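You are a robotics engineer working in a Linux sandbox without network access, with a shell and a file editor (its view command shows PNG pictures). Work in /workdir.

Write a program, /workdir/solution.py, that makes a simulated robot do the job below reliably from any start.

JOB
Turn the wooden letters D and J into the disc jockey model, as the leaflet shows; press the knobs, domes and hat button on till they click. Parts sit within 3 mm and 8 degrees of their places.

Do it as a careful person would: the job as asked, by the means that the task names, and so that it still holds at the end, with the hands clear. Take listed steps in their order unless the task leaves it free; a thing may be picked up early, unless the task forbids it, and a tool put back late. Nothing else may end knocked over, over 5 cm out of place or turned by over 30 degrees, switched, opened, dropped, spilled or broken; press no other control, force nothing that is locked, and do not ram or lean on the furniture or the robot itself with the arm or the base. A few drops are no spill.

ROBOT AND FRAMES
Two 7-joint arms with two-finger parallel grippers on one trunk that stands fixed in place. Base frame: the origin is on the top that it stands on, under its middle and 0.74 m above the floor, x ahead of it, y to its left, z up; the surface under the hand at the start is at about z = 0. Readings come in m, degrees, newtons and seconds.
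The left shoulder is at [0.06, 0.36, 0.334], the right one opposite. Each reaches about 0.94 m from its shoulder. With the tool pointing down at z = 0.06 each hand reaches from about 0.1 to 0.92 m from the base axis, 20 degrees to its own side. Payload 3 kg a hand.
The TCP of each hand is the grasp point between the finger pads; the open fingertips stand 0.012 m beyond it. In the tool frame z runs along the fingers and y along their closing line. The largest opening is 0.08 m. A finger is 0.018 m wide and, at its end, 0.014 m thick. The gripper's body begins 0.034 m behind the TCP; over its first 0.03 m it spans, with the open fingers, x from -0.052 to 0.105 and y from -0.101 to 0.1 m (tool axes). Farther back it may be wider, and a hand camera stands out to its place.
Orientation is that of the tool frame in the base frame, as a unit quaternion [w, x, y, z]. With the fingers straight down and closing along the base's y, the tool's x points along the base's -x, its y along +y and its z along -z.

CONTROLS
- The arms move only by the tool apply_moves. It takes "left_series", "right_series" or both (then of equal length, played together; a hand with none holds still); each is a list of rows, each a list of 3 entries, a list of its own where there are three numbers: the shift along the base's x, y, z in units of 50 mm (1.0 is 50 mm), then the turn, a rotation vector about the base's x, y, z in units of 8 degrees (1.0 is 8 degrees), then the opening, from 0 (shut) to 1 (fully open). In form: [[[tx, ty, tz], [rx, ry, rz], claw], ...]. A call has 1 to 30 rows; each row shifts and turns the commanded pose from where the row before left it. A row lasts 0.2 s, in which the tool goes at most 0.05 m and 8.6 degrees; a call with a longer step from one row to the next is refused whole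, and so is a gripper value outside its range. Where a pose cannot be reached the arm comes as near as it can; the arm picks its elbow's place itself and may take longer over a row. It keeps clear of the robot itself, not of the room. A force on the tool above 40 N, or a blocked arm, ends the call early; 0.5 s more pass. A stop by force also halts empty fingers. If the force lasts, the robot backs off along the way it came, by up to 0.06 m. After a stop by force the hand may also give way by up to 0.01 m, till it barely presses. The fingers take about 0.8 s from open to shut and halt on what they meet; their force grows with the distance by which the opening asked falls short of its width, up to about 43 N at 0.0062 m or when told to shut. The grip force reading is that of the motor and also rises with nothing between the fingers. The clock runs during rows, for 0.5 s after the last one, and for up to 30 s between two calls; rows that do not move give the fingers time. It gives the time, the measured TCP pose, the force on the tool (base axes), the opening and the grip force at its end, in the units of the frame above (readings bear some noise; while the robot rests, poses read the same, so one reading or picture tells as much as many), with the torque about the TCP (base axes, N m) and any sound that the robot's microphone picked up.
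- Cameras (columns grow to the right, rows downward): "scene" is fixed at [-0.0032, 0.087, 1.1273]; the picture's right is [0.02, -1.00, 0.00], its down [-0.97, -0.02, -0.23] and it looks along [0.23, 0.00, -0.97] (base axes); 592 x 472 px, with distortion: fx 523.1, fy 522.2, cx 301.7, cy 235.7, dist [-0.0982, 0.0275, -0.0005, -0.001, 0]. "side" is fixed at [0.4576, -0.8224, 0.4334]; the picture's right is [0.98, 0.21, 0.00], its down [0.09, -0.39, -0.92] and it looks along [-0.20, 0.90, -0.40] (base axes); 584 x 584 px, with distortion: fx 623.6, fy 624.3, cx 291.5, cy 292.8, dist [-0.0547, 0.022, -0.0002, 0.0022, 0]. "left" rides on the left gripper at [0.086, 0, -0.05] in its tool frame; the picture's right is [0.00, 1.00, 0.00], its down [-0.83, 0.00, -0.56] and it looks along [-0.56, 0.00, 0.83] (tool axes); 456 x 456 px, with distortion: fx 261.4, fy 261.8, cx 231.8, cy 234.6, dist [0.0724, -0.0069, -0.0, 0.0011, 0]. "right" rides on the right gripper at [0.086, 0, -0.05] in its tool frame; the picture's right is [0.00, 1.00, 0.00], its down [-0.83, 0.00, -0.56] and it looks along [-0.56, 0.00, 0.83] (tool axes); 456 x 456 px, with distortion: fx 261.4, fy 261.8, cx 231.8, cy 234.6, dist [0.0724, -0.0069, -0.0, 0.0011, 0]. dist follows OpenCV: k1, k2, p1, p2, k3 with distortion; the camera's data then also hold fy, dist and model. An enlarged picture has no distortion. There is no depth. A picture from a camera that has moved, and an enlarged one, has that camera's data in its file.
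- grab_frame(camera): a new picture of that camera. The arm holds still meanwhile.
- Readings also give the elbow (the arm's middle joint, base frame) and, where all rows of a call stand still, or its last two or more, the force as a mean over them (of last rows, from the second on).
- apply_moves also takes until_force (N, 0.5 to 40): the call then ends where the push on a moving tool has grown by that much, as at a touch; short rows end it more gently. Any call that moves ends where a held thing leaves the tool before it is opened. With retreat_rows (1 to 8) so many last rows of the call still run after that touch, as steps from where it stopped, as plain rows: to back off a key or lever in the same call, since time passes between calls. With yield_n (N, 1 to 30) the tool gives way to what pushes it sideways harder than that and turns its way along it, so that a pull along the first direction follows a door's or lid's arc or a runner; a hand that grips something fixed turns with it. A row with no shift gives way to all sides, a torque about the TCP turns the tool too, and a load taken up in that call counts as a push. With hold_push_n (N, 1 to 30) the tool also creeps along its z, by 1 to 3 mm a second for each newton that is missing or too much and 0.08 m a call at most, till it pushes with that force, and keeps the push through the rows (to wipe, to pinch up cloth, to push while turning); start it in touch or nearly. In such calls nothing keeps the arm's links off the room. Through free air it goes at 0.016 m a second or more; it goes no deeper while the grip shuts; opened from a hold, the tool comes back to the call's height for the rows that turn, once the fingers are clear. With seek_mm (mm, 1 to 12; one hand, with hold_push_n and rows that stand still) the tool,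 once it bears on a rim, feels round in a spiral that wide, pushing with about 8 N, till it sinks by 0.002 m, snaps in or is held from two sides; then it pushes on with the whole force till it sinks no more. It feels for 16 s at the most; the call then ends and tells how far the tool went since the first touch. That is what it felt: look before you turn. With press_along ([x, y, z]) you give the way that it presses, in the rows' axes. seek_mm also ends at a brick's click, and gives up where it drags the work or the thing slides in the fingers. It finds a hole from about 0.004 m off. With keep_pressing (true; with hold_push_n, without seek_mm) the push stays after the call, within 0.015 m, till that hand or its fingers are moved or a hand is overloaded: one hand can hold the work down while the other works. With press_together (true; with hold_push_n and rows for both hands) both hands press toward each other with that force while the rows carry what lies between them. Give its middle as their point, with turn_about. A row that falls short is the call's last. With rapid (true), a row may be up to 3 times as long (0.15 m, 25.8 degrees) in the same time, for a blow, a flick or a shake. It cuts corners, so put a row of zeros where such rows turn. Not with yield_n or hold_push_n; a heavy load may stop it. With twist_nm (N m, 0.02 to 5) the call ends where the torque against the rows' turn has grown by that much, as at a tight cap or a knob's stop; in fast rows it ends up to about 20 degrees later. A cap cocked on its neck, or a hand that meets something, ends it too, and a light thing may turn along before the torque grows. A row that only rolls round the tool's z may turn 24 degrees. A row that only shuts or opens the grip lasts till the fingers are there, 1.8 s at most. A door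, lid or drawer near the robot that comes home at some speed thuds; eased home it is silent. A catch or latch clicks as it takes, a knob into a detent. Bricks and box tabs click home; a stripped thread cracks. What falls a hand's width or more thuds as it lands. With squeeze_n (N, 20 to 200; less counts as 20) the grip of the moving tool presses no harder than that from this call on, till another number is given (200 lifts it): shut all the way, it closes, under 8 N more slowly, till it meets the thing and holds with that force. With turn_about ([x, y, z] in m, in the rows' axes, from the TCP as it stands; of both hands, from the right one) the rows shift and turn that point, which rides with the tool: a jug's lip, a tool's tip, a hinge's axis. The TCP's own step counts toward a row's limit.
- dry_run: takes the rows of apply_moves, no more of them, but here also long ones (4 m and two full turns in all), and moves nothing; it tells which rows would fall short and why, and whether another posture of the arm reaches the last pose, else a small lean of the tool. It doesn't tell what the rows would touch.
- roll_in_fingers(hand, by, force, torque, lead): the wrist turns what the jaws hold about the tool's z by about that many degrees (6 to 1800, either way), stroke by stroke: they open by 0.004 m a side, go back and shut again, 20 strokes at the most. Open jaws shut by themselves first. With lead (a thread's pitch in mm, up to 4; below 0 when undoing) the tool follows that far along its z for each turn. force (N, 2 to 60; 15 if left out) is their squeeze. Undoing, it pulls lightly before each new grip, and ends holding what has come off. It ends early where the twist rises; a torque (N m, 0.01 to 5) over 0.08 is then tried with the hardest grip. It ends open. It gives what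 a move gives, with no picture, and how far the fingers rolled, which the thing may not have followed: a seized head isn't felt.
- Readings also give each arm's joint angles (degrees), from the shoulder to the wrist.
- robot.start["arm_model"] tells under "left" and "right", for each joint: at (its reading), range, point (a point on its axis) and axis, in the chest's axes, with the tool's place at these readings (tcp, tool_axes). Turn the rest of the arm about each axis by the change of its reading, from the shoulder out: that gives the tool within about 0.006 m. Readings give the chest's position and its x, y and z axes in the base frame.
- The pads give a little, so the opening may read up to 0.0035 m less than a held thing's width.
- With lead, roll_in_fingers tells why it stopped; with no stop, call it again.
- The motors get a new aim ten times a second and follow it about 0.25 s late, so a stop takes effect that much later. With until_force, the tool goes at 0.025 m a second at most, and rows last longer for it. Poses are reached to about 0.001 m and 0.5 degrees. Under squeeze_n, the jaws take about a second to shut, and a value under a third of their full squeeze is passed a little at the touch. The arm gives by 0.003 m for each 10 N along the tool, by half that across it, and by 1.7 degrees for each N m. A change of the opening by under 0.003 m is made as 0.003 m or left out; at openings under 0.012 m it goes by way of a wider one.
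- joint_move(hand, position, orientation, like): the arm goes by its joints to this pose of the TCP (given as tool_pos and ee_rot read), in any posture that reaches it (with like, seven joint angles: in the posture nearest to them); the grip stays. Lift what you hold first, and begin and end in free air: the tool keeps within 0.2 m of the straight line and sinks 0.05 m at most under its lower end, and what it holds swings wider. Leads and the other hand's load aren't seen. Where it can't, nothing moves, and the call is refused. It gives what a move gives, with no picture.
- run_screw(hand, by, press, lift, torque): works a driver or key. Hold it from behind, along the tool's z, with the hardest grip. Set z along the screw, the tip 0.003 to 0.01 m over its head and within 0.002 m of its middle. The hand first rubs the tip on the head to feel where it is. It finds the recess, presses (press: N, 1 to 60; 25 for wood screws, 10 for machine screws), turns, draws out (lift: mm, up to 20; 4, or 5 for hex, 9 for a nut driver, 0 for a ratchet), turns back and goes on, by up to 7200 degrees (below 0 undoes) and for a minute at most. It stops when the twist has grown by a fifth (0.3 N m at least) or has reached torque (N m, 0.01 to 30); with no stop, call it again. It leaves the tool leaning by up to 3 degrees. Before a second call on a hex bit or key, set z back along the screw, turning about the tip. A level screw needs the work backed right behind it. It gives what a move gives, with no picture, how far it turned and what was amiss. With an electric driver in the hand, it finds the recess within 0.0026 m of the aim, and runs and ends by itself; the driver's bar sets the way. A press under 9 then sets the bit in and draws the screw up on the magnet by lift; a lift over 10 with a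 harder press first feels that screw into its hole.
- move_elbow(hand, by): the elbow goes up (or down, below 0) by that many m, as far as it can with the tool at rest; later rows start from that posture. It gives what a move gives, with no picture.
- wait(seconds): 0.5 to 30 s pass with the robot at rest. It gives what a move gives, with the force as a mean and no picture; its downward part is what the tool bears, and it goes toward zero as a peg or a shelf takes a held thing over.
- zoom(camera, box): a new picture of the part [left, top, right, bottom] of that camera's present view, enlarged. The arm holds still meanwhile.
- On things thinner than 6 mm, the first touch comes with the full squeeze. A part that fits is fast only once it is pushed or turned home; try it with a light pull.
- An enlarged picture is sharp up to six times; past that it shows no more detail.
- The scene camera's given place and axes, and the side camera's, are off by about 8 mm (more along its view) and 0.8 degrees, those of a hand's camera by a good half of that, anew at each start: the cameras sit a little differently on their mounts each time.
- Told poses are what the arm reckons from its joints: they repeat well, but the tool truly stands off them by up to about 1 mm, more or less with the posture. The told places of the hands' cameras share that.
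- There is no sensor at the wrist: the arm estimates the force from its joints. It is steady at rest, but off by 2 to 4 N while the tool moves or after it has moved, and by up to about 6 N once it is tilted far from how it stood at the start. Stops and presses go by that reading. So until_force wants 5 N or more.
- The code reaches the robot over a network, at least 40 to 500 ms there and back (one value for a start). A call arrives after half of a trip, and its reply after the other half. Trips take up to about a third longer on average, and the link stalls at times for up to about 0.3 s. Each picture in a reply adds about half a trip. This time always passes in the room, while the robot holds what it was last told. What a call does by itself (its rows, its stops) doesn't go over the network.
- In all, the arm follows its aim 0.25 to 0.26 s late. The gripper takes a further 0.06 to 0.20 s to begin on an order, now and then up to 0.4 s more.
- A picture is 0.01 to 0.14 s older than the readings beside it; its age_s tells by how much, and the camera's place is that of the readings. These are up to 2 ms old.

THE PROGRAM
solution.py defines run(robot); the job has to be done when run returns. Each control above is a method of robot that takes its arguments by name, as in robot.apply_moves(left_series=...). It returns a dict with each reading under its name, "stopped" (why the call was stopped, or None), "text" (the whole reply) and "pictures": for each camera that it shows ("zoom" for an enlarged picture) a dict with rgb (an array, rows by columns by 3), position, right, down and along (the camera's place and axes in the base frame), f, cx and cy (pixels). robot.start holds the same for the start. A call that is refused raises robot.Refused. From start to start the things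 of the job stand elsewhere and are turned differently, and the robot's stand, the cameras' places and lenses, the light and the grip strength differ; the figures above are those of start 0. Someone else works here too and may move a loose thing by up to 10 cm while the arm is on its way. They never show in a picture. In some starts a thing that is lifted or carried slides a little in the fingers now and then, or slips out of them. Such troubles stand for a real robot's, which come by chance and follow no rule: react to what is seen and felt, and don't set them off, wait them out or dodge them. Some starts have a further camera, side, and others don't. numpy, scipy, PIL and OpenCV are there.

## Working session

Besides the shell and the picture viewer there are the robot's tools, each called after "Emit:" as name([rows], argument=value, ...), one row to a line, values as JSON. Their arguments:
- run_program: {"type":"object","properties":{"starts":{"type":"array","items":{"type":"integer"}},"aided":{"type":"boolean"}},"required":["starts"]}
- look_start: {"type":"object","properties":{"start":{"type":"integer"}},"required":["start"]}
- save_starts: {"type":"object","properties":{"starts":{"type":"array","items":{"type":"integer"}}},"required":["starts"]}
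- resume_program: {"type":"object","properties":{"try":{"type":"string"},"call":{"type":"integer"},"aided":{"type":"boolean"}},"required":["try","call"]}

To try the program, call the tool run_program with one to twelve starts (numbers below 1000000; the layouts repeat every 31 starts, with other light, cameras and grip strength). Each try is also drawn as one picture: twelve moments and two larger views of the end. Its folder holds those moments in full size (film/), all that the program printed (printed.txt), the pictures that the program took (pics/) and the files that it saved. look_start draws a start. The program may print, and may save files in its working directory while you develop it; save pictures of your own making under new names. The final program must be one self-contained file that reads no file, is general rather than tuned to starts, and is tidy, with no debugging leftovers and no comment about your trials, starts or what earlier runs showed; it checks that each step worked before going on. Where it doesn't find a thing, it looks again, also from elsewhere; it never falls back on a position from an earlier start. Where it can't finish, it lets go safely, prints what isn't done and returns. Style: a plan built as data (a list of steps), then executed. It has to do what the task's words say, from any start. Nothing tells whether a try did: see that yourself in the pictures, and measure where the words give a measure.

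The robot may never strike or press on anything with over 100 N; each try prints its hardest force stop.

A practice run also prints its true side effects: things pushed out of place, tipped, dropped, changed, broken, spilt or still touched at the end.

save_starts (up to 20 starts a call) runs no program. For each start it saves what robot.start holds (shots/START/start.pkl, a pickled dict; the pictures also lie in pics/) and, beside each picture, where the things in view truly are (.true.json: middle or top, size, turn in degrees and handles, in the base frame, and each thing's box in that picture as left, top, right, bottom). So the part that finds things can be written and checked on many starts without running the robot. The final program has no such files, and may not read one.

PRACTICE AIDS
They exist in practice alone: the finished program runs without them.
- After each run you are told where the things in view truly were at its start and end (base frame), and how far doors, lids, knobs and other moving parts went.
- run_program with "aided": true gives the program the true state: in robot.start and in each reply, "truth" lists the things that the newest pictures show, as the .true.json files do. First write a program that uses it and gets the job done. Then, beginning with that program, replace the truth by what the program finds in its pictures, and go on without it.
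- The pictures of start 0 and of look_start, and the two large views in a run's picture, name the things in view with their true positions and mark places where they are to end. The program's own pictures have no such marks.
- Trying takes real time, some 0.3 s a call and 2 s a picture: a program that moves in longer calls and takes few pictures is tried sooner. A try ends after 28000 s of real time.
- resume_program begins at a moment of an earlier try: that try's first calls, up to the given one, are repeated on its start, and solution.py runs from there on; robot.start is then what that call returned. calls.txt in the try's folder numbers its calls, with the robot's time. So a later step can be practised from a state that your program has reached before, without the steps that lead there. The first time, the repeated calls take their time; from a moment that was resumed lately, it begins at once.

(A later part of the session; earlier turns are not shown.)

```bash
cd /workdir; ls; wc -l src/*.py; cat dev/build.sh
```

```text
dev
pics
runs
shots
solution.py
src
start0
tmp
   115 src/10_geometry.py
    50 src/15_colours.py
   168 src/20_shapes.py
   198 src/25_kit.py
   124 src/30_arm.py
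   182 src/35_space.py
   211 src/40_edges.py
    90 src/45_fit.py
    81 src/55_room.py
    85 src/57_hull.py
   162 src/58_search.py
   291 src/60_hand.py
   250 src/65_reach.py
   409 src/70_cell.py
    41 src/75_plan.py
   281 src/78_moves.py
   226 src/80_work.py
   129 src/90_run.py
  3093 total
#!/bin/bash
# build.sh dev [files] -> development solution.py (with hooks, #F lines dropped); build.sh -> final program (#D lines dropped)
cd /workdir
if [ $# = 0 ]; then cat src/[1-9]*.py | grep -v '#D$' | sed 's/  #F$//' > solution.py
else shift; cat src/[1-9]*.py dev/hooks.py "$@" | grep -v '#F$' > solution.py; fi
python -c "compile(open('/workdir/solution.py').read(),'s','exec')" && wc -l solution.py
cat src/[1-9]*.py | grep -oE '^(def|class) \w+|^[A-Z_]+ =' | sed 's/^def //;s/^class //' | sort | uniq -d | sed 's/^/DUPLICATE /'
```

```bash
cd /workdir; cat src/30_arm.py src/35_space.py
```

```text
# ----------------------------------------------------------------------------
# Kinematics and the robot's own shape
# ----------------------------------------------------------------------------

UPPER_ARM, FOREARM, ELBOW_OFFSET, WRIST_OFFSET, TOOL_LENGTH = 0.316, 0.384, 0.0825, 0.088, 0.207
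LINKS = [frame(turn(0, twist * DEG), turn(0, twist * DEG) @ [a, 0, d]) for a, d, twist in (
    (0, 0, 0), (0, 0, -90), (0, UPPER_ARM, 90), (ELBOW_OFFSET, 0, 90),
    (-ELBOW_OFFSET, FOREARM, -90), (0, 0, 90), (WRIST_OFFSET, 0, 90))]
TOOL = frame(turn(2, np.pi), [0, 0, TOOL_LENGTH])
CAMERA_MOUNT = frame(turn(1, -34.23 * DEG) @ turn(2, 90 * DEG), [0.0863, 0, -0.0507])

# Balls (link, x, y, z, radius) that cover an arm; link 0 is its foot and link 8 the tool.
BALLS = np.array([
    (0, 0, 0, -0.29, 0.078), (0, -0.075, 0, -0.29, 0.08), (0, 0, 0, -0.21, 0.064),
    (1, 0, 0, -0.16, 0.06), (1, 0, -0.02, -0.1, 0.062), (1, 0, -0.04, -0.04, 0.062), (1, 0, -0.075, 0, 0.06),
    (2, 0, 0, 0.025, 0.06), (2, 0, 0, 0.075, 0.06), (2, 0, -0.06, 0.035, 0.06), (2, 0, -0.115, 0.01, 0.06),
    (2, 0, -0.17, 0, 0.06), (3, 0, 0, -0.1, 0.06), (3, 0.03, 0.015, -0.05, 0.06), (3, 0.08, 0.02, 0, 0.056),
    (3, 0.08, 0.062, 0, 0.056), (4, 0, 0, 0.02, 0.056), (4, 0, 0, 0.062, 0.056), (4, -0.05, 0.045, 0.02, 0.06),
    (4, -0.082, 0.095, 0, 0.06), (5, 0, 0, -0.225, 0.06), (5, 0, 0.03, -0.185, 0.052), (5, 0, 0.07, -0.14, 0.037),
    (5, 0, 0.085, -0.1, 0.035), (5, 0, 0.09, -0.055, 0.038), (5, 0, 0.08, 0, 0.053), (5, 0, 0.035, 0, 0.053),
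    (6, 0, 0, 0.005, 0.053), (6, 0.045, 0.01, 0, 0.05), (6, 0.088, 0.04, 0, 0.05), (6, 0.088, -0.01, 0, 0.05),
    (8, 0, 0, -0.13, 0.05), (8, 0.058, 0, -0.122, 0.032), (8, 0, -0.058, -0.122, 0.032)]
    + [(8, 0, y, -0.08, 0.035) for y in (-0.075, -0.038, 0, 0.038, 0.075)]
    + [(8, 0, y, -0.052, 0.026) for y in (-0.084, -0.056, -0.028, 0, 0.028, 0.056, 0.084)]
    + [(8, 0.093, 0, -0.06, 0.022), (8, 0.05, 0, -0.078, 0.018), (8, -0.038, 0, -0.063, 0.027)])
BALL_LINK, BALL_RADIUS = BALLS[:, 0].astype(int), BALLS[:, 4]
ON_HAND = (BALL_LINK == 8) & (BALLS[:, 3] > -0.1)
ON_SHOULDER = (BALL_LINK < 2) | ((BALL_LINK == 2) & (norm(BALLS[:, 1:4]) < 0.1))
# Balls round a foot, from the point under the shoulder with y inward, that the controller keeps both arms well off.
KEEP_OUT = np.array([(0.005, 0.005, 0.03, 0.082), (0.005, 0.005, 0.075, 0.0795), (0.005, 0.005, 0.12, 0.077)])
SELF_PAIRS = (((BALL_LINK[:, None] <= 2) & (BALL_LINK >= 5)) | ((BALL_LINK[:, None] <= 4) & (BALL_LINK == 8))
              | ((BALL_LINK[:, None] == 5) & (BALLS[:, None, 3] < -0.09) & ON_HAND))


class Chain:
    """One seven-joint arm: poses from joint angles, and joint angles from poses."""

    def __init__(self, side, start):
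        model = start['arm_model'][side]
        mirror = -1 if side == 'left' else 1
        self.signs = np.array([mirror, 1, mirror, -1, mirror, -1, mirror]) * DEG
        self.zero = np.array([0, 0, 0, 0, 0, np.pi, 0])
        ends = np.array([self.from_reading(end) for end in np.transpose(model['range'])])
        self.low, self.high = ends.min(0), ends.max(0)
        self.shoulder = np.array(start['chest position']) + model['point'][0]
        self.keep_out = KEEP_OUT * [1, mirror, 1, 1] + [*self.shoulder[:2], 0, 0]
        self.rest = np.array([0, -0.3, 0, -2.0, 0, 1.7, 0])

    def from_reading(self, degrees):
        return np.asarray(degrees) * self.signs + self.zero

    def to_reading(self, q):
        return ((q - self.zero) / self.signs).tolist()

    def links(self, q):
        """Frames of the foot, the seven links and the tool, stacked on the third axis from the end."""
        q = np.asarray(q)
        out = [np.broadcast_to(frame(pos=self.shoulder), q.shape[:-1] + (4, 4))]
        for i, link in enumerate(LINKS):
            out.append(out[-1] @ link @ frame(turn(2, q[..., i])))
        return np.stack(out + [out[-1] @ TOOL], -3)

    def tool(self, q):
        return self.links(q)[..., 8, :, :]

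    @staticmethod
    def balls(links):
        own = links[..., BALL_LINK, :3, :]
        return np.einsum('...ij,...j->...i', own[..., :3], BALLS[:, 1:4]) + own[..., 3]

    def margin(self, q):
        return np.minimum(q - self.low, self.high - q).min(-1)

    def awkwardness(self, q):
        """Small for a posture with the elbow up and every joint well inside its range."""
        room = np.minimum(q - self.low, self.high - q)
        weights = np.array([0.04, 0.05, 0.3, 0.02, 0.15, 0.03, 0.02])
        stretched = np.maximum(q[..., 3] + 0.9, 0)
        return ((q - self.rest) ** 2 @ weights + 6 * np.sum(np.maximum(0.3 - room, 0) ** 2, -1)
                + 6 * stretched ** 2)

    def solve(self, poses, samples=48):
        """All postures for each pose, with the last joint sampled: (poses, postures, 7) and their validity."""
        q7 = np.linspace(self.low[6], self.high[6], samples + 2)[1:-1]
        flange = (poses @ inverse(TOOL))[:, None]
        rot6 = flange[..., :3, :3] @ turn(2, -q7) @ LINKS[6][:3, :3].T
        to_shoulder = self.shoulder - flange[..., :3, 3] + WRIST_OFFSET * rot6[..., 0]
        vx, vy, vz = np.einsum('...ji,...j->i...', rot6, to_shoulder)
        a, upper, fore = ELBOW_OFFSET, UPPER_ARM, FOREARM
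        along, across = upper * fore - a * a, a * (upper + fore)
        bend = (norm(to_shoulder) ** 2 - 2 * a * a - upper ** 2 - fore ** 2) / (2 * np.hypot(along, across))
        q4 = -np.arctan2(across, along) - np.arccos(np.clip(bend, -1, 1))
        ux = a - a * np.cos(q4) - upper * np.sin(q4)
        swing = (a * np.sin(q4) - upper * np.cos(q4) - fore) / np.maximum(np.hypot(vx, vy), 1e-9)
        found = []
        for branch in (1, -1):
            q6 = (np.arctan2(vx, vy) + branch * np.arccos(np.clip(swing, -1, 1)) + 1) % (2 * np.pi) - 1
            q5 = np.arctan2(vz * np.sign(ux), (np.cos(q6) * vx - np.sin(q6) * vy) * np.sign(ux))
            rot3 = rot6
            for link, angle in ((5, q6), (4, q5), (3, q4)):
                rot3 = rot3 @ turn(2, -angle) @ LINKS[link][:3, :3].T
            for flip in (1, -1):
                found.append(np.stack([
                    np.arctan2(flip * rot3[..., 1, 2], flip * rot3[..., 0, 2]),
                    flip * np.arccos(np.clip(rot3[..., 2, 2], -1, 1)),
                    np.arctan2(flip * rot3[..., 2, 1], -flip * rot3[..., 2, 0]),
                    q4, q5, q6, np.broadcast_to(q7, q4.shape)], -1))
        q = np.concatenate(found, 1)
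        return q, np.tile((np.abs(bend) < 1) & (np.abs(swing) < 1), 4) & (self.margin(q) > 1.5 * DEG)

    def follow(self, q, pose):
        """The postures reached from q by the least joint motion to nearby poses, and whether they get there."""
        q = np.array(q)
        for _ in range(6):
            links = self.links(q)
            tool, axes = links[:, 8], links[:, 1:8, :3, 2]
            jacobian = np.concatenate([np.cross(axes, tool[:, None, :3, 3] - links[:, 1:8, :3, 3]), axes * 0.3], -1)
            miss = np.concatenate([pose[..., :3, 3] - tool[:, :3, 3],
                                   0.3 * vector_of(pose[..., :3, :3] @ np.swapaxes(tool[:, :3, :3], 1, 2))], -1)
            square = np.swapaxes(jacobian, 1, 2) @ jacobian + 1e-5 * np.eye(6)
            q += np.clip((jacobian @ np.linalg.solve(square, miss[..., None]))[..., 0], -0.4, 0.4)
        return q, (norm(miss) < 1 * MM) & (self.margin(q) > 1 * DEG)


# ----------------------------------------------------------------------------
# Free space and routes through it
# ----------------------------------------------------------------------------

MAX_OPENING = 0.08
TRAVEL_HEIGHT = 0.095  # above any loose part, wherever it may have been put
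# Boxes (low, high) in the tool frame; those of a finger count y from its pad outward.
HAND_BOXES = np.array([
    [(-0.02, -0.102, -0.055), (0.02, 0.102, -0.0335)], [(-0.032, -0.104, -0.105), (0.032, 0.104, -0.055)],
    [(0.074, -0.014, -0.08), (0.113, 0.014, -0.046)], [(0.03, -0.007, -0.095), (0.08, 0.007, -0.055)],
    [(-0.053, -0.018, -0.086), (-0.02, 0.018, -0.0435)]])
FINGER_BOXES = np.array([
    [(-0.009, 0, -0.006), (0.009, 0.0145, 0.012)], [(-0.0098, 0, -0.02), (0.0098, 0.0215, -0.006)],
    [(-0.0105, 0, -0.034), (0.0105, 0.0265, -0.02)]])
CORNERS = np.array(list(itertools.product((0, 1), repeat=3)))


def box_corners(boxes):
    return (boxes[:, :1] + CORNERS * (boxes[:, 1:] - boxes[:, :1])).reshape(-1, 3)


HAND_BLOCKS, FINGER_BLOCKS = (Kind(painted('white', *(box_corners(box[None]) / MM for box in boxes)))
                              for boxes in (HAND_BOXES, FINGER_BOXES))


def finger_balls(opening):
    return np.array([(0, s * (opening / 2 + y), z, r) for s in (1, -1)
                     for y, z, r in ((0.007, 0.003, 0.013), (0.013, -0.02, 0.016))])


def load_balls(load):
    cloud = load.cloud
    cells = cloud[np.unique(np.round(cloud / 0.016), axis=0, return_index=True)[1]]
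    return np.c_[cells, np.full(len(cells), 0.012)]


def hand_bodies(pose, opening):
    return [Body(HAND_BLOCKS, pose)] + finger_bodies(FINGER_BLOCKS, pose, opening)


def finger_bodies(kind, pose, opening):
    return [Body(kind, pose @ frame(turn(2, angle)) @ frame(pos=opening / 2 * Y)) for angle in (0, np.pi)]


def hand_distances(points, pose, opening):
    """The least distance from points to the fingers, and to the rest of the hand, exact up to a centimetre."""
    x, y, z = pose[:3, :3].T.astype(np.float32) @ points.T - (pose[:3, 3] @ pose[:3, :3]).astype(np.float32)[:, None]
    y = np.abs(y)
    by_finger = (np.abs(x) < 0.02) & (z < 0.022) & (z > -0.044) & (y < opening / 2 + 0.036)
    by_hand = (z < -0.023) & (z > -0.115) & (x > -0.063) & (x < 0.123) & (y < 0.114)
    return [box_distance(np.c_[x[near], y[near] - inset, z[near]][:, None], boxes[:, 0], boxes[:, 1]).min(initial=0.01)
            for near, inset, boxes in ((by_finger, opening / 2, FINGER_BOXES), (by_hand, 0, HAND_BOXES))]


class Space:
    """What one arm has to keep clear of: bodies, loose points, the table, two walls and the other arm's balls."""

    def __init__(self, bodies, points, corner, other_balls):
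        self.bodies, self.corner, self.other_balls = bodies, corner[:2], other_balls
        self.points = np.vstack([points] + [body.cloud for body in bodies]).astype(np.float32)

    @cached_property
    def tree(self):
        return cKDTree(self.points)

    def bounds_gap(self, points):
        return np.minimum(points[..., 2], (self.corner - points[..., :2]).min(-1))

    def arm_gaps(self, chain, q, extra=None):
        """Gaps of the arm to the room and to the robot; extra balls on the tool bring the hand into the first."""
        links = chain.links(q)
        centres, riders = chain.balls(links), finger_balls(0.04) if extra is None else extra
        balls = np.concatenate([centres, carry(links[:, 8], riders[:, :3])], 1)
        radii = np.r_[BALL_RADIUS, riders[:, 3]]
        i, j = np.nonzero(np.c_[SELF_PAIRS, np.repeat(BALL_LINK[:, None] <= 4, len(riders), 1)])
        own = (norm(balls[:, i] - balls[:, j]) - BALL_RADIUS[i] - radii[j]).min(-1)
        moving = np.r_[~ON_SHOULDER, np.ones(len(riders), bool)]
        other = self.other_balls
        square = ((balls[:, moving] ** 2).sum(-1)[..., None] + (other[:, :3] ** 2).sum(-1)
                  - 2 * balls[:, moving] @ other[:, :3].T)
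        own = np.minimum(own, (np.sqrt(np.maximum(square, 0)) - other[:, 3] - radii[moving, None]).min((1, 2)))
        if extra is None:
            moving &= np.r_[~ON_HAND, np.zeros(len(riders), bool)]
        near = np.minimum(self.tree.query(balls[:, moving], distance_upper_bound=0.11)[0], self.bounds_gap(balls[:, moving]))
        return (near - radii[moving]).min(-1), own

    def clear_above(self, pose, extra):
        """The pose raised until the hand, with extra balls on it, is in free air."""
        balls, lifts = np.vstack([BALLS[BALL_LINK == 8, 1:], extra]), np.arange(0, 0.2, 0.01)
        centres = carry(pose, balls[:, :3]) + lifts[:, None, None] * UP
        gaps = np.minimum(self.tree.query(centres, distance_upper_bound=0.08)[0], centres[..., 2] - TRAVEL_HEIGHT + 0.015)
        return shifted(pose, lifts[np.argmax(np.minimum((gaps - balls[:, 3]).min(1), 0.015))] * UP)

    def hand_gaps(self, pose, opening):
        """The gaps of the fingers and of the hand's body to the surroundings, exact up to a centimetre."""
        tips = box_corners(FINGER_BOXES) + Y * opening / 2
        tips, hand = carry(pose, np.vstack([tips, tips * [1, -1, 1]])), carry(pose, box_corners(HAND_BOXES))
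        gaps = np.minimum([self.bounds_gap(tips).min(), self.bounds_gap(hand).min()],
                          hand_distances(self.points, pose, opening))
        for body in self.bodies:
            if body.shape.radius > 0.06:
                gaps[0] = min(gaps[0], body.shape.depth(carry(inverse(body.pose), tips)).min())
        return gaps


def travel_of(a, b):
    """Roughly how far, in metres, the arm's far end sweeps between two postures."""
    return np.abs(a - b) @ [0.6, 0.6, 0.45, 0.45, 0.25, 0.25, 0.12]


def find_route(chain, space, start, goal, extra, rng):
    """Postures to pass from start to goal over the table, straight in the joints from each to the next, or None."""
    def lowest(q):
        hand = np.vstack([BALLS[ON_HAND, 1:], extra])
        return (carry(chain.tool(q), hand[:, :3])[..., 2] - hand[:, 3]).min(-1)

    ends = np.array([start, goal])
    end_places = chain.tool(ends)[:, :3, 3]
    end_gaps, end_own = space.arm_gaps(chain, ends, extra)
    end_gaps, least_own = np.minimum(end_gaps, 0.012) - 0.003, min(0.03, end_own.min() - 0.004)
    least_height = min(TRAVEL_HEIGHT, lowest(ends).min()) - 0.01
    near_corner = np.minimum([0.1, space.corner[1] - TABLE[1] + 0.15], end_places[:, :2].min(0) - 0.04)

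    def free_share(a, b):
        q = np.linspace(a, b, int(travel_of(a, b) / 0.03) + 3)
        places = chain.tool(q)[:, :3, 3]
        need = np.minimum(0.03, (end_gaps + 0.15 * norm(places[:, None] - end_places)).min(1))
        room, own = space.arm_gaps(chain, q, extra)
        strays = (lowest(q) < least_height) | np.any(places[:, :2] < near_corner, 1)
        blocked = np.nonzero((room < need) | (own < least_own) | strays)[0]
        return 1.0 if not len(blocked) else max(0, blocked[0] - 1) / len(q)

    def free(a, b):
        return free_share(a, b) == 1

    def raised():
        for height in (0.05, 0.1, 0.17, 0.25):
            lifted, fine = chain.follow(ends, shifted(chain.tool(ends), height * UP))
            middle = ends.mean(0, keepdims=True)
            middle, middle_fine = chain.follow(middle, shifted(chain.tool(middle), height * UP))
            for vias, usable in ((middle, middle_fine[0]), (lifted[:1], fine[0]), (lifted[1:], fine[1]),
                                 (lifted, fine.all())):
                path = [start, *vias, goal]
                if usable and all(free(a, b) for a, b in zip(path, path[1:])):
                    return path

    def grown():
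        trees = [[[start]], [[goal]]]
        for attempt in range(400):
            aim = ends[0] + rng.random() * (ends[1] - ends[0]) if attempt % 3 else chain.rest
            aim = np.clip(aim + rng.normal(0, 0.3 + attempt / 300, 7), chain.low + 0.05, chain.high - 0.05)
            tips = {}
            for side in (attempt % 2, 1 - attempt % 2):
                branch = min(trees[side], key=lambda b: travel_of(b[-1], aim))
                share = free_share(branch[-1], aim)
                if share == 0:
                    break
                aim = branch[-1] + share * (aim - branch[-1])
                tips[side] = branch + [aim]
                trees[side].append(tips[side])
                if len(tips) == 2 and share == 1:
                    return tips[0] + tips[1][-2::-1]

    path = [start, goal] if free(start, goal) else raised() or grown()
    if path is None:
        return None
    short, i = [start], 0
    while i < len(path) - 1:
        i = next((j for j in range(len(path) - 1, i + 1, -1) if free(path[i], path[j])), i + 1)
        short.append(path[i])
    return [q for a, b in zip(short, short[1:]) for q in gentle_legs(chain, a, b)]


def gentle_legs(chain, a, b):
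    """Splits a joint move until the tool neither swings wide of the straight line nor dips."""
    places = chain.tool(np.linspace(a, b, 11))[:, :3, 3]
    if (norm(places - np.linspace(places[0], places[-1], 11)).max() < 0.12
            and places[:, 2].min() > min(places[0, 2], places[-1, 2]) - 0.03):
        return [b]
    return gentle_legs(chain, a, (a + b) / 2) + gentle_legs(chain, (a + b) / 2, b)
```

```bash
cd /workdir; cat src/60_hand.py
```

```text
# ----------------------------------------------------------------------------
# A hand with its arm and its camera
# ----------------------------------------------------------------------------

ROW_TIME, ROW_SHIFT, ROW_TURN, MAX_ROWS = 0.2, 0.05, 8 * DEG, 30
TOOL_DOWN = np.diag([-1.0, 1.0, -1.0])
GUARD_FORCE = 10
PAD_GIVE = 0.0042


class Setback(Exception):
    """Something didn't go as planned; the step may be tried again."""


class NoWay(Setback):
    """A setback that casts no doubt on where things are."""


class Hand:
    def __init__(self, cell, side):
        start = cell.robot.start
        self.cell, self.side = cell, side
        self.chain = Chain(side, start)
        self.camera = Camera()
        self.optics = start['pictures'][side]
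        self.asked_opening = start[f'{side}_gripper_width']
        self.load = None     # the part between the fingers as last seen, with its pose in the tool frame
        self.gripped = None  # the same as it was gripped, or as it came to rest after a slide
        self.load_width, self.load_in_doubt = 0.0, False
        self.misfits = 0     # how often the load was pushed at its peg
        self.parked = self.calibrated = False
        self.lane = None     # the lane that was entered last
        self.trail = []      # the poses by which the hand gets back into free air, the last one first
        self.shunned = []    # tool poses at which something went wrong
        self.offsets = []    # of the camera's told place from the tool's, in the base frame
        height = (self.optics['position'] - carry(self.told_pose, CAMERA_MOUNT[:3, 3]))[2]
        self.inset = height / self.optics['along'][2] if abs(height) > 0.7 * MM else 0  # the same, along its view
        self.drift = np.eye(4)  # from the tool's pose as read to its pose as the last picture gives it

    def reading(self, name):
        return np.array(self.cell.reply[f'{self.side}_{name}'], float)

    @property
    def other(self):
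        return next(hand for hand in self.cell.hands if hand is not self)

    @property
    def q(self):
        return self.chain.from_reading(self.reading('joint angles'))

    @property
    def pose(self):
        return self.told_pose @ self.drift

    @property
    def told_pose(self):
        return frame(Rotation.from_quat(np.roll(self.reading('ee_rot'), -1)).as_matrix(), self.reading('tool_pos'))

    @property
    def opening(self):
        return float(self.reading('gripper_width'))

    def balls(self, q=None):
        return np.c_[self.chain.balls(self.chain.links(self.q if q is None else q)), BALL_RADIUS]

    def riding_balls(self):
        """Balls in the tool frame round the fingers and what they hold."""
        return np.vstack([finger_balls(self.opening)] + ([load_balls(self.load)] if self.load else []))

    def fingers(self, pose):
        return finger_bodies(FINGER, pose, self.opening)

    # -- seeing

    def snap(self, box):
        """An enlarged picture, placed in the same frame as the arm's own readings."""
        picture = dict(self.cell.call('zoom', camera=self.side, box=[float(b) for b in box])['pictures']['zoom'])
        picture['position'] = picture['position'] - self.inset * np.array(picture['along'])
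        if len(self.offsets) < 24:
            self.offsets.append(picture['position'] - carry(self.told_pose, CAMERA_MOUNT[:3, 3]))
        picture['position'] = picture['position'] - np.mean(self.offsets, 0)
        view = View(picture, self.camera, balls=np.vstack([self.balls()[BALL_LINK < 5], self.other.balls()]))
        self.drift = inverse(self.told_pose) @ view.tool
        view.riders = self.fingers(view.tool) + self.other.fingers(self.other.pose) + [Body(HAND_BLOCKS, self.other.pose)]
        view.riders += [hand.load.moved(hand.pose) for hand in (self.other, self) if hand.load]
        return view

    def zoom_on(self, points, margin):
        """A picture of points with a margin round them."""
        local = carry(inverse(self.pose @ CAMERA_MOUNT @ self.camera.correction), points)
        flat = local[:, :2] / np.maximum(local[:, 2:], 0.02)
        flat *= 1 + self.optics['dist'][0] * np.minimum(np.sum(flat ** 2, 1, keepdims=True), 2)
        size = min(self.optics['rgb'].shape[:2])
        pixels = np.clip(flat * self.optics['f'] + [self.optics['cx'], self.optics['cy']], 0, size)
        half = np.ptp(pixels, axis=0).max() / 2 + margin * self.optics['f'] / max(np.median(local[:, 2]), 0.05)
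        half = np.clip(half, size / 12, size / 2)
        middle = np.clip((pixels.min(0) + pixels.max(0)) / 2, half, size - half)
        return self.snap([*(middle - half), *(middle + half)])

    def tiles(self, count):
        step = min(self.optics['rgb'].shape[:2]) / count
        return [self.snap(np.array([i, j, i + 1, j + 1]) * step) for i in range(count) for j in range(count)]

    def calibrate(self):
        """Finds how the camera sits on the hand from the fingers, at two openings."""
        sightings = []
        for opening in (0.02, MAX_OPENING):
            self.grip(opening)
            for index, finger in enumerate(self.fingers(self.pose)):
                view = self.zoom_on(carry(finger.pose, [[0, 0.007, 0]]), 0.023)
                sightings.append((view, self.fingers(view.tool)))
                view.riders = []
        fits = []
        for depth in (0, -9 * MM, 9 * MM):
            self.camera.correction = frame(pos=depth * Z)
            for reaches in ((9, 6, 4, 2.5), (3, 1.5, 0.8, 0.4, 0.4)):
                fit = fit_edges(sightings, prior=spread(0.05, 0.01), reaches=reaches, wobble=0.05, blur=0.25, learn=True)
                self.camera.correction = fit.lesson[0]
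            fits.append(fit)
        fit = max(fits, key=lambda fit: fit.share)
        self.camera.correction, self.camera.covariance = fit.lesson[0], fit.lesson[1] * 2
        whites = []
        for view, fingers in sightings:
            pixels = np.argwhere(np.ones(view.size // 8)) * 8
            for finger in fingers:
                _, normals, colours = trace_body(finger, view.eye, view.rays(pixels))
                facing = (colours == WHITE) & (normals @ finger.pose[:3, :3].T @ view.tool[:3, 0] > 0.7)
                whites.append(view.raw[tuple(pixels[facing].T[::-1])] + 1.0)
        whites = np.vstack(whites)
        self.camera.gain = np.float32(np.median(whites.mean(1, keepdims=True) / whites, 0).clip(0.85, 1.18))
        self.calibrated = True

    # -- moving

    def rows(self, shift, rotation, count):
        claw = float(np.clip(self.asked_opening / MAX_OPENING, 0, 1))
        return [[(shift / count / ROW_SHIFT).tolist(), (rotation / count / ROW_TURN).tolist(), claw]] * count

    def command(self, name, **arguments):
        """Moves the arm, and notices if its load has gone."""
        self.parked, self.cell.active = False, self
        reply = self.cell.call(name, **arguments)
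        if self.load and self.opening < self.load_width - PAD_GIVE:
            self.load = None
            raise Setback(f'a part has slipped out of the {self.side} hand')
        return reply

    def play(self, rows, **options):
        return self.command('apply_moves', **{f'{self.side}_series': rows}, **options)

    def grip(self, opening):
        self.asked_opening = min(opening, MAX_OPENING)
        return self.play(self.rows(np.zeros(3), np.zeros(3), 1))

    def glide(self, goal, speed=0.15, **options):
        """Moves the tool straight to a pose; gives the reason if the move was stopped."""
        shift, rotation = steps_between(self.pose, goal)
        count = max(1, int(np.ceil(max(norm(shift) / (speed * ROW_TIME), norm(rotation) / (0.8 * ROW_TURN)))))
        rows = self.rows(shift, rotation, count)
        for first in range(0, count, MAX_ROWS):
            stopped = self.play(rows[first:first + MAX_ROWS], **options)['stopped']
            if stopped:
                return stopped

    def creep(self, goal):
        """Moves slowly along a lane, where nothing should be in the way."""
        self.trail.append(self.pose)
        if self.glide(goal, 0.025, until_force=GUARD_FORCE) or gap(self.pose, goal)[0] > 3 * MM:
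            raise Setback(f'the {self.side} hand met something')

    def back_out(self):
        """Follows the trail into free air, gently at first."""
        stops = 0
        while self.trail and stops < 4:
            goal = self.trail[-1]
            distance = gap(self.pose, goal)[0]
            if distance > 15 * MM and (stops or len(self.trail) > 1):
                self.glide(between(self.pose, goal, 6 * MM / distance), 0.015)
            if self.glide(goal, 0.06 / (1 + stops)):
                stops += 1
            else:
                self.trail.pop()

    def can_follow(self, space, way):
        rows = [self.rows(*steps_between(a, b), 1)[0] for a, b in zip([self.pose] + way, way)]
        trial = self.cell.call('dry_run', **{f'{self.side}_series': rows})
        cost = follow_ways(self.chain, space, self.q[None], [way], 0.003)[1][0]
        if cost > 1 or 'every row is in reach' not in trial['text']: say('   dry', trial['text'], cost, self.q.round(2))  #D
        return np.isfinite(cost) and 'every row is in reach' in trial['text']

    def enter(self, lane):
        """Goes to the entry of a lane, in a posture from which the arm can follow it."""
        self.other.park()
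        self.lane, self.cell.active = lane, self
        space, tried = self.cell.space(self), []
        for q in lane.postures:
            if len(tried) < 5 and all(travel_of(q, other) > 0.12 for other in tried):
                tried.append(q)
                inward = [*lane.ways[0][::-1], lane.pose, *lane.ways[1]]
                if self.travel(space, q) and self.can_follow(space, inward):
                    return
        self.cell.refusals += 1
        raise NoWay(f'the {self.side} arm finds no way there')

    def postures(self, space, poses, costs, extra, samples=24):
        """Postures clear of everything that reach any of the poses, with the pose's index, the best first."""
        q, valid = self.chain.solve(poses, samples)
        valid &= self.chain.margin(q) > 6 * DEG
        which, q = np.nonzero(valid)[0], q[valid]
        order = np.argsort(np.asarray(costs)[which] + self.chain.awkwardness(q) + 0.3 * travel_of(q, self.q))[:3000]
        for batch in np.array_split(order, len(order) // 100 + 1):
            if len(batch):
                room, own = space.arm_gaps(self.chain, q[batch], extra)
                yield from ((q[i], which[i]) for i in batch[(room > 0.015) & (own > 0.04)])

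    def swing_to(self, q):
        """Goes to a posture by the joints; tells whether the controller agreed."""
        pose = self.chain.tool(q)
        try:
            reply = self.command('joint_move', hand=self.side, position=pose[:3, 3].tolist(),
                                 orientation=np.roll(Rotation.from_matrix(pose[:3, :3]).as_quat(), 1).tolist(),
                                 like=self.chain.to_reading(q))
        except self.cell.robot.Refused:
            return False
        if reply['stopped']:
            raise Setback(f'the {self.side} arm was stopped on its way: {reply["stopped"]}')
        return True

    def edge_to(self, space, q):
        """Goes most of the way to a posture by the joints and the rest by rows, which may pass nearer to the robot."""
        start = self.q
        for rest in (0.2, 0.45):
            near = q + (start - q) * min(1, rest / travel_of(start, q))
            if travel_of(start, near) < 0.01 or self.swing_to(near):
                way = list(self.chain.tool(np.linspace(near, q, 4)[1:]))
                return (travel_of(self.q, near) < 0.2 and self.can_follow(space, way)
                        and not any(self.glide(pose, 0.08) for pose in way))
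        return False

    def travel(self, space, goal):
        """Goes to a posture through free air; tells whether it got there."""
        route = find_route(self.chain, space, self.q, goal, self.riding_balls(), self.cell.rng)
        return route is not None and all(
            (self.swing_to(q) or self.edge_to(space, q)) and travel_of(self.q, q) < 0.45 for q in route)

    def go_to_any(self, poses, costs):
        """Goes to the best of several tool poses; gives its index, or None."""
        space, tried = self.cell.space(self), []
        for q, index in self.postures(space, poses, costs, self.riding_balls()):
            if all(travel_of(q, other) > 0.15 for other in tried):
                if self.travel(space, q):
                    return index
                tried.append(q)
                if len(tried) == 6:
                    break

    def rest_postures(self):
        """Folded high over the shoulder, the most outward first; a load stays over the table."""
        outward = 1 if self.side == 'left' else -1
        return np.array([[outward * yaw * DEG, -0.75, 0, -2.25, 0, 1.6, roll * DEG]
                         for yaw in range(15 if self.load else 75, -16, -15) for roll in (0, 90, -90)])

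    def rest_posture(self):
        cell = self.cell
        space = Space(cell.mounts + cell.furniture, cell.cloth, cell.corner - cell.doubt, np.array([[9.0, 0, 0, 0]]))
        q = self.rest_postures()
        return q[np.argmax(np.minimum(space.arm_gaps(self.chain, q, self.riding_balls())[0], 0.035))]

    def park(self):
        if not self.parked:
            goal = self.rest_posture()
            if not any(self.travel(self.cell.space(self), goal) for _ in range(2)):
                poses = shifted(self.chain.tool(goal), self.cell.rng.normal(0, 0.03, (20, 3)))
                if self.go_to_any(poses, np.zeros(len(poses))) is None:
                    raise NoWay(f'the {self.side} arm finds no way to its rest')
            self.parked = True


def camera_poses(point, directions, distances, leans):
    """Tool poses from which the camera sees a point from the given directions, so many degrees off the tool's z."""
    poses, origins = [], []
    for index, direction in enumerate(directions):
        for lean in leans:
            upright_rot = rot_onto(turn(1, -lean * DEG) @ Z, -direction)
            rots = rot_of(np.outer(np.arange(12) * 30 * DEG, direction)) @ upright_rot
            for distance in distances:
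                poses.append(frame(rots, point + distance * direction - rots @ CAMERA_MOUNT[:3, 3]))
                origins += [(index, distance)] * 12
    poses, origins = np.concatenate(poses), np.array(origins)
    return poses, origins[:, 0].astype(int), origins[:, 1]
```

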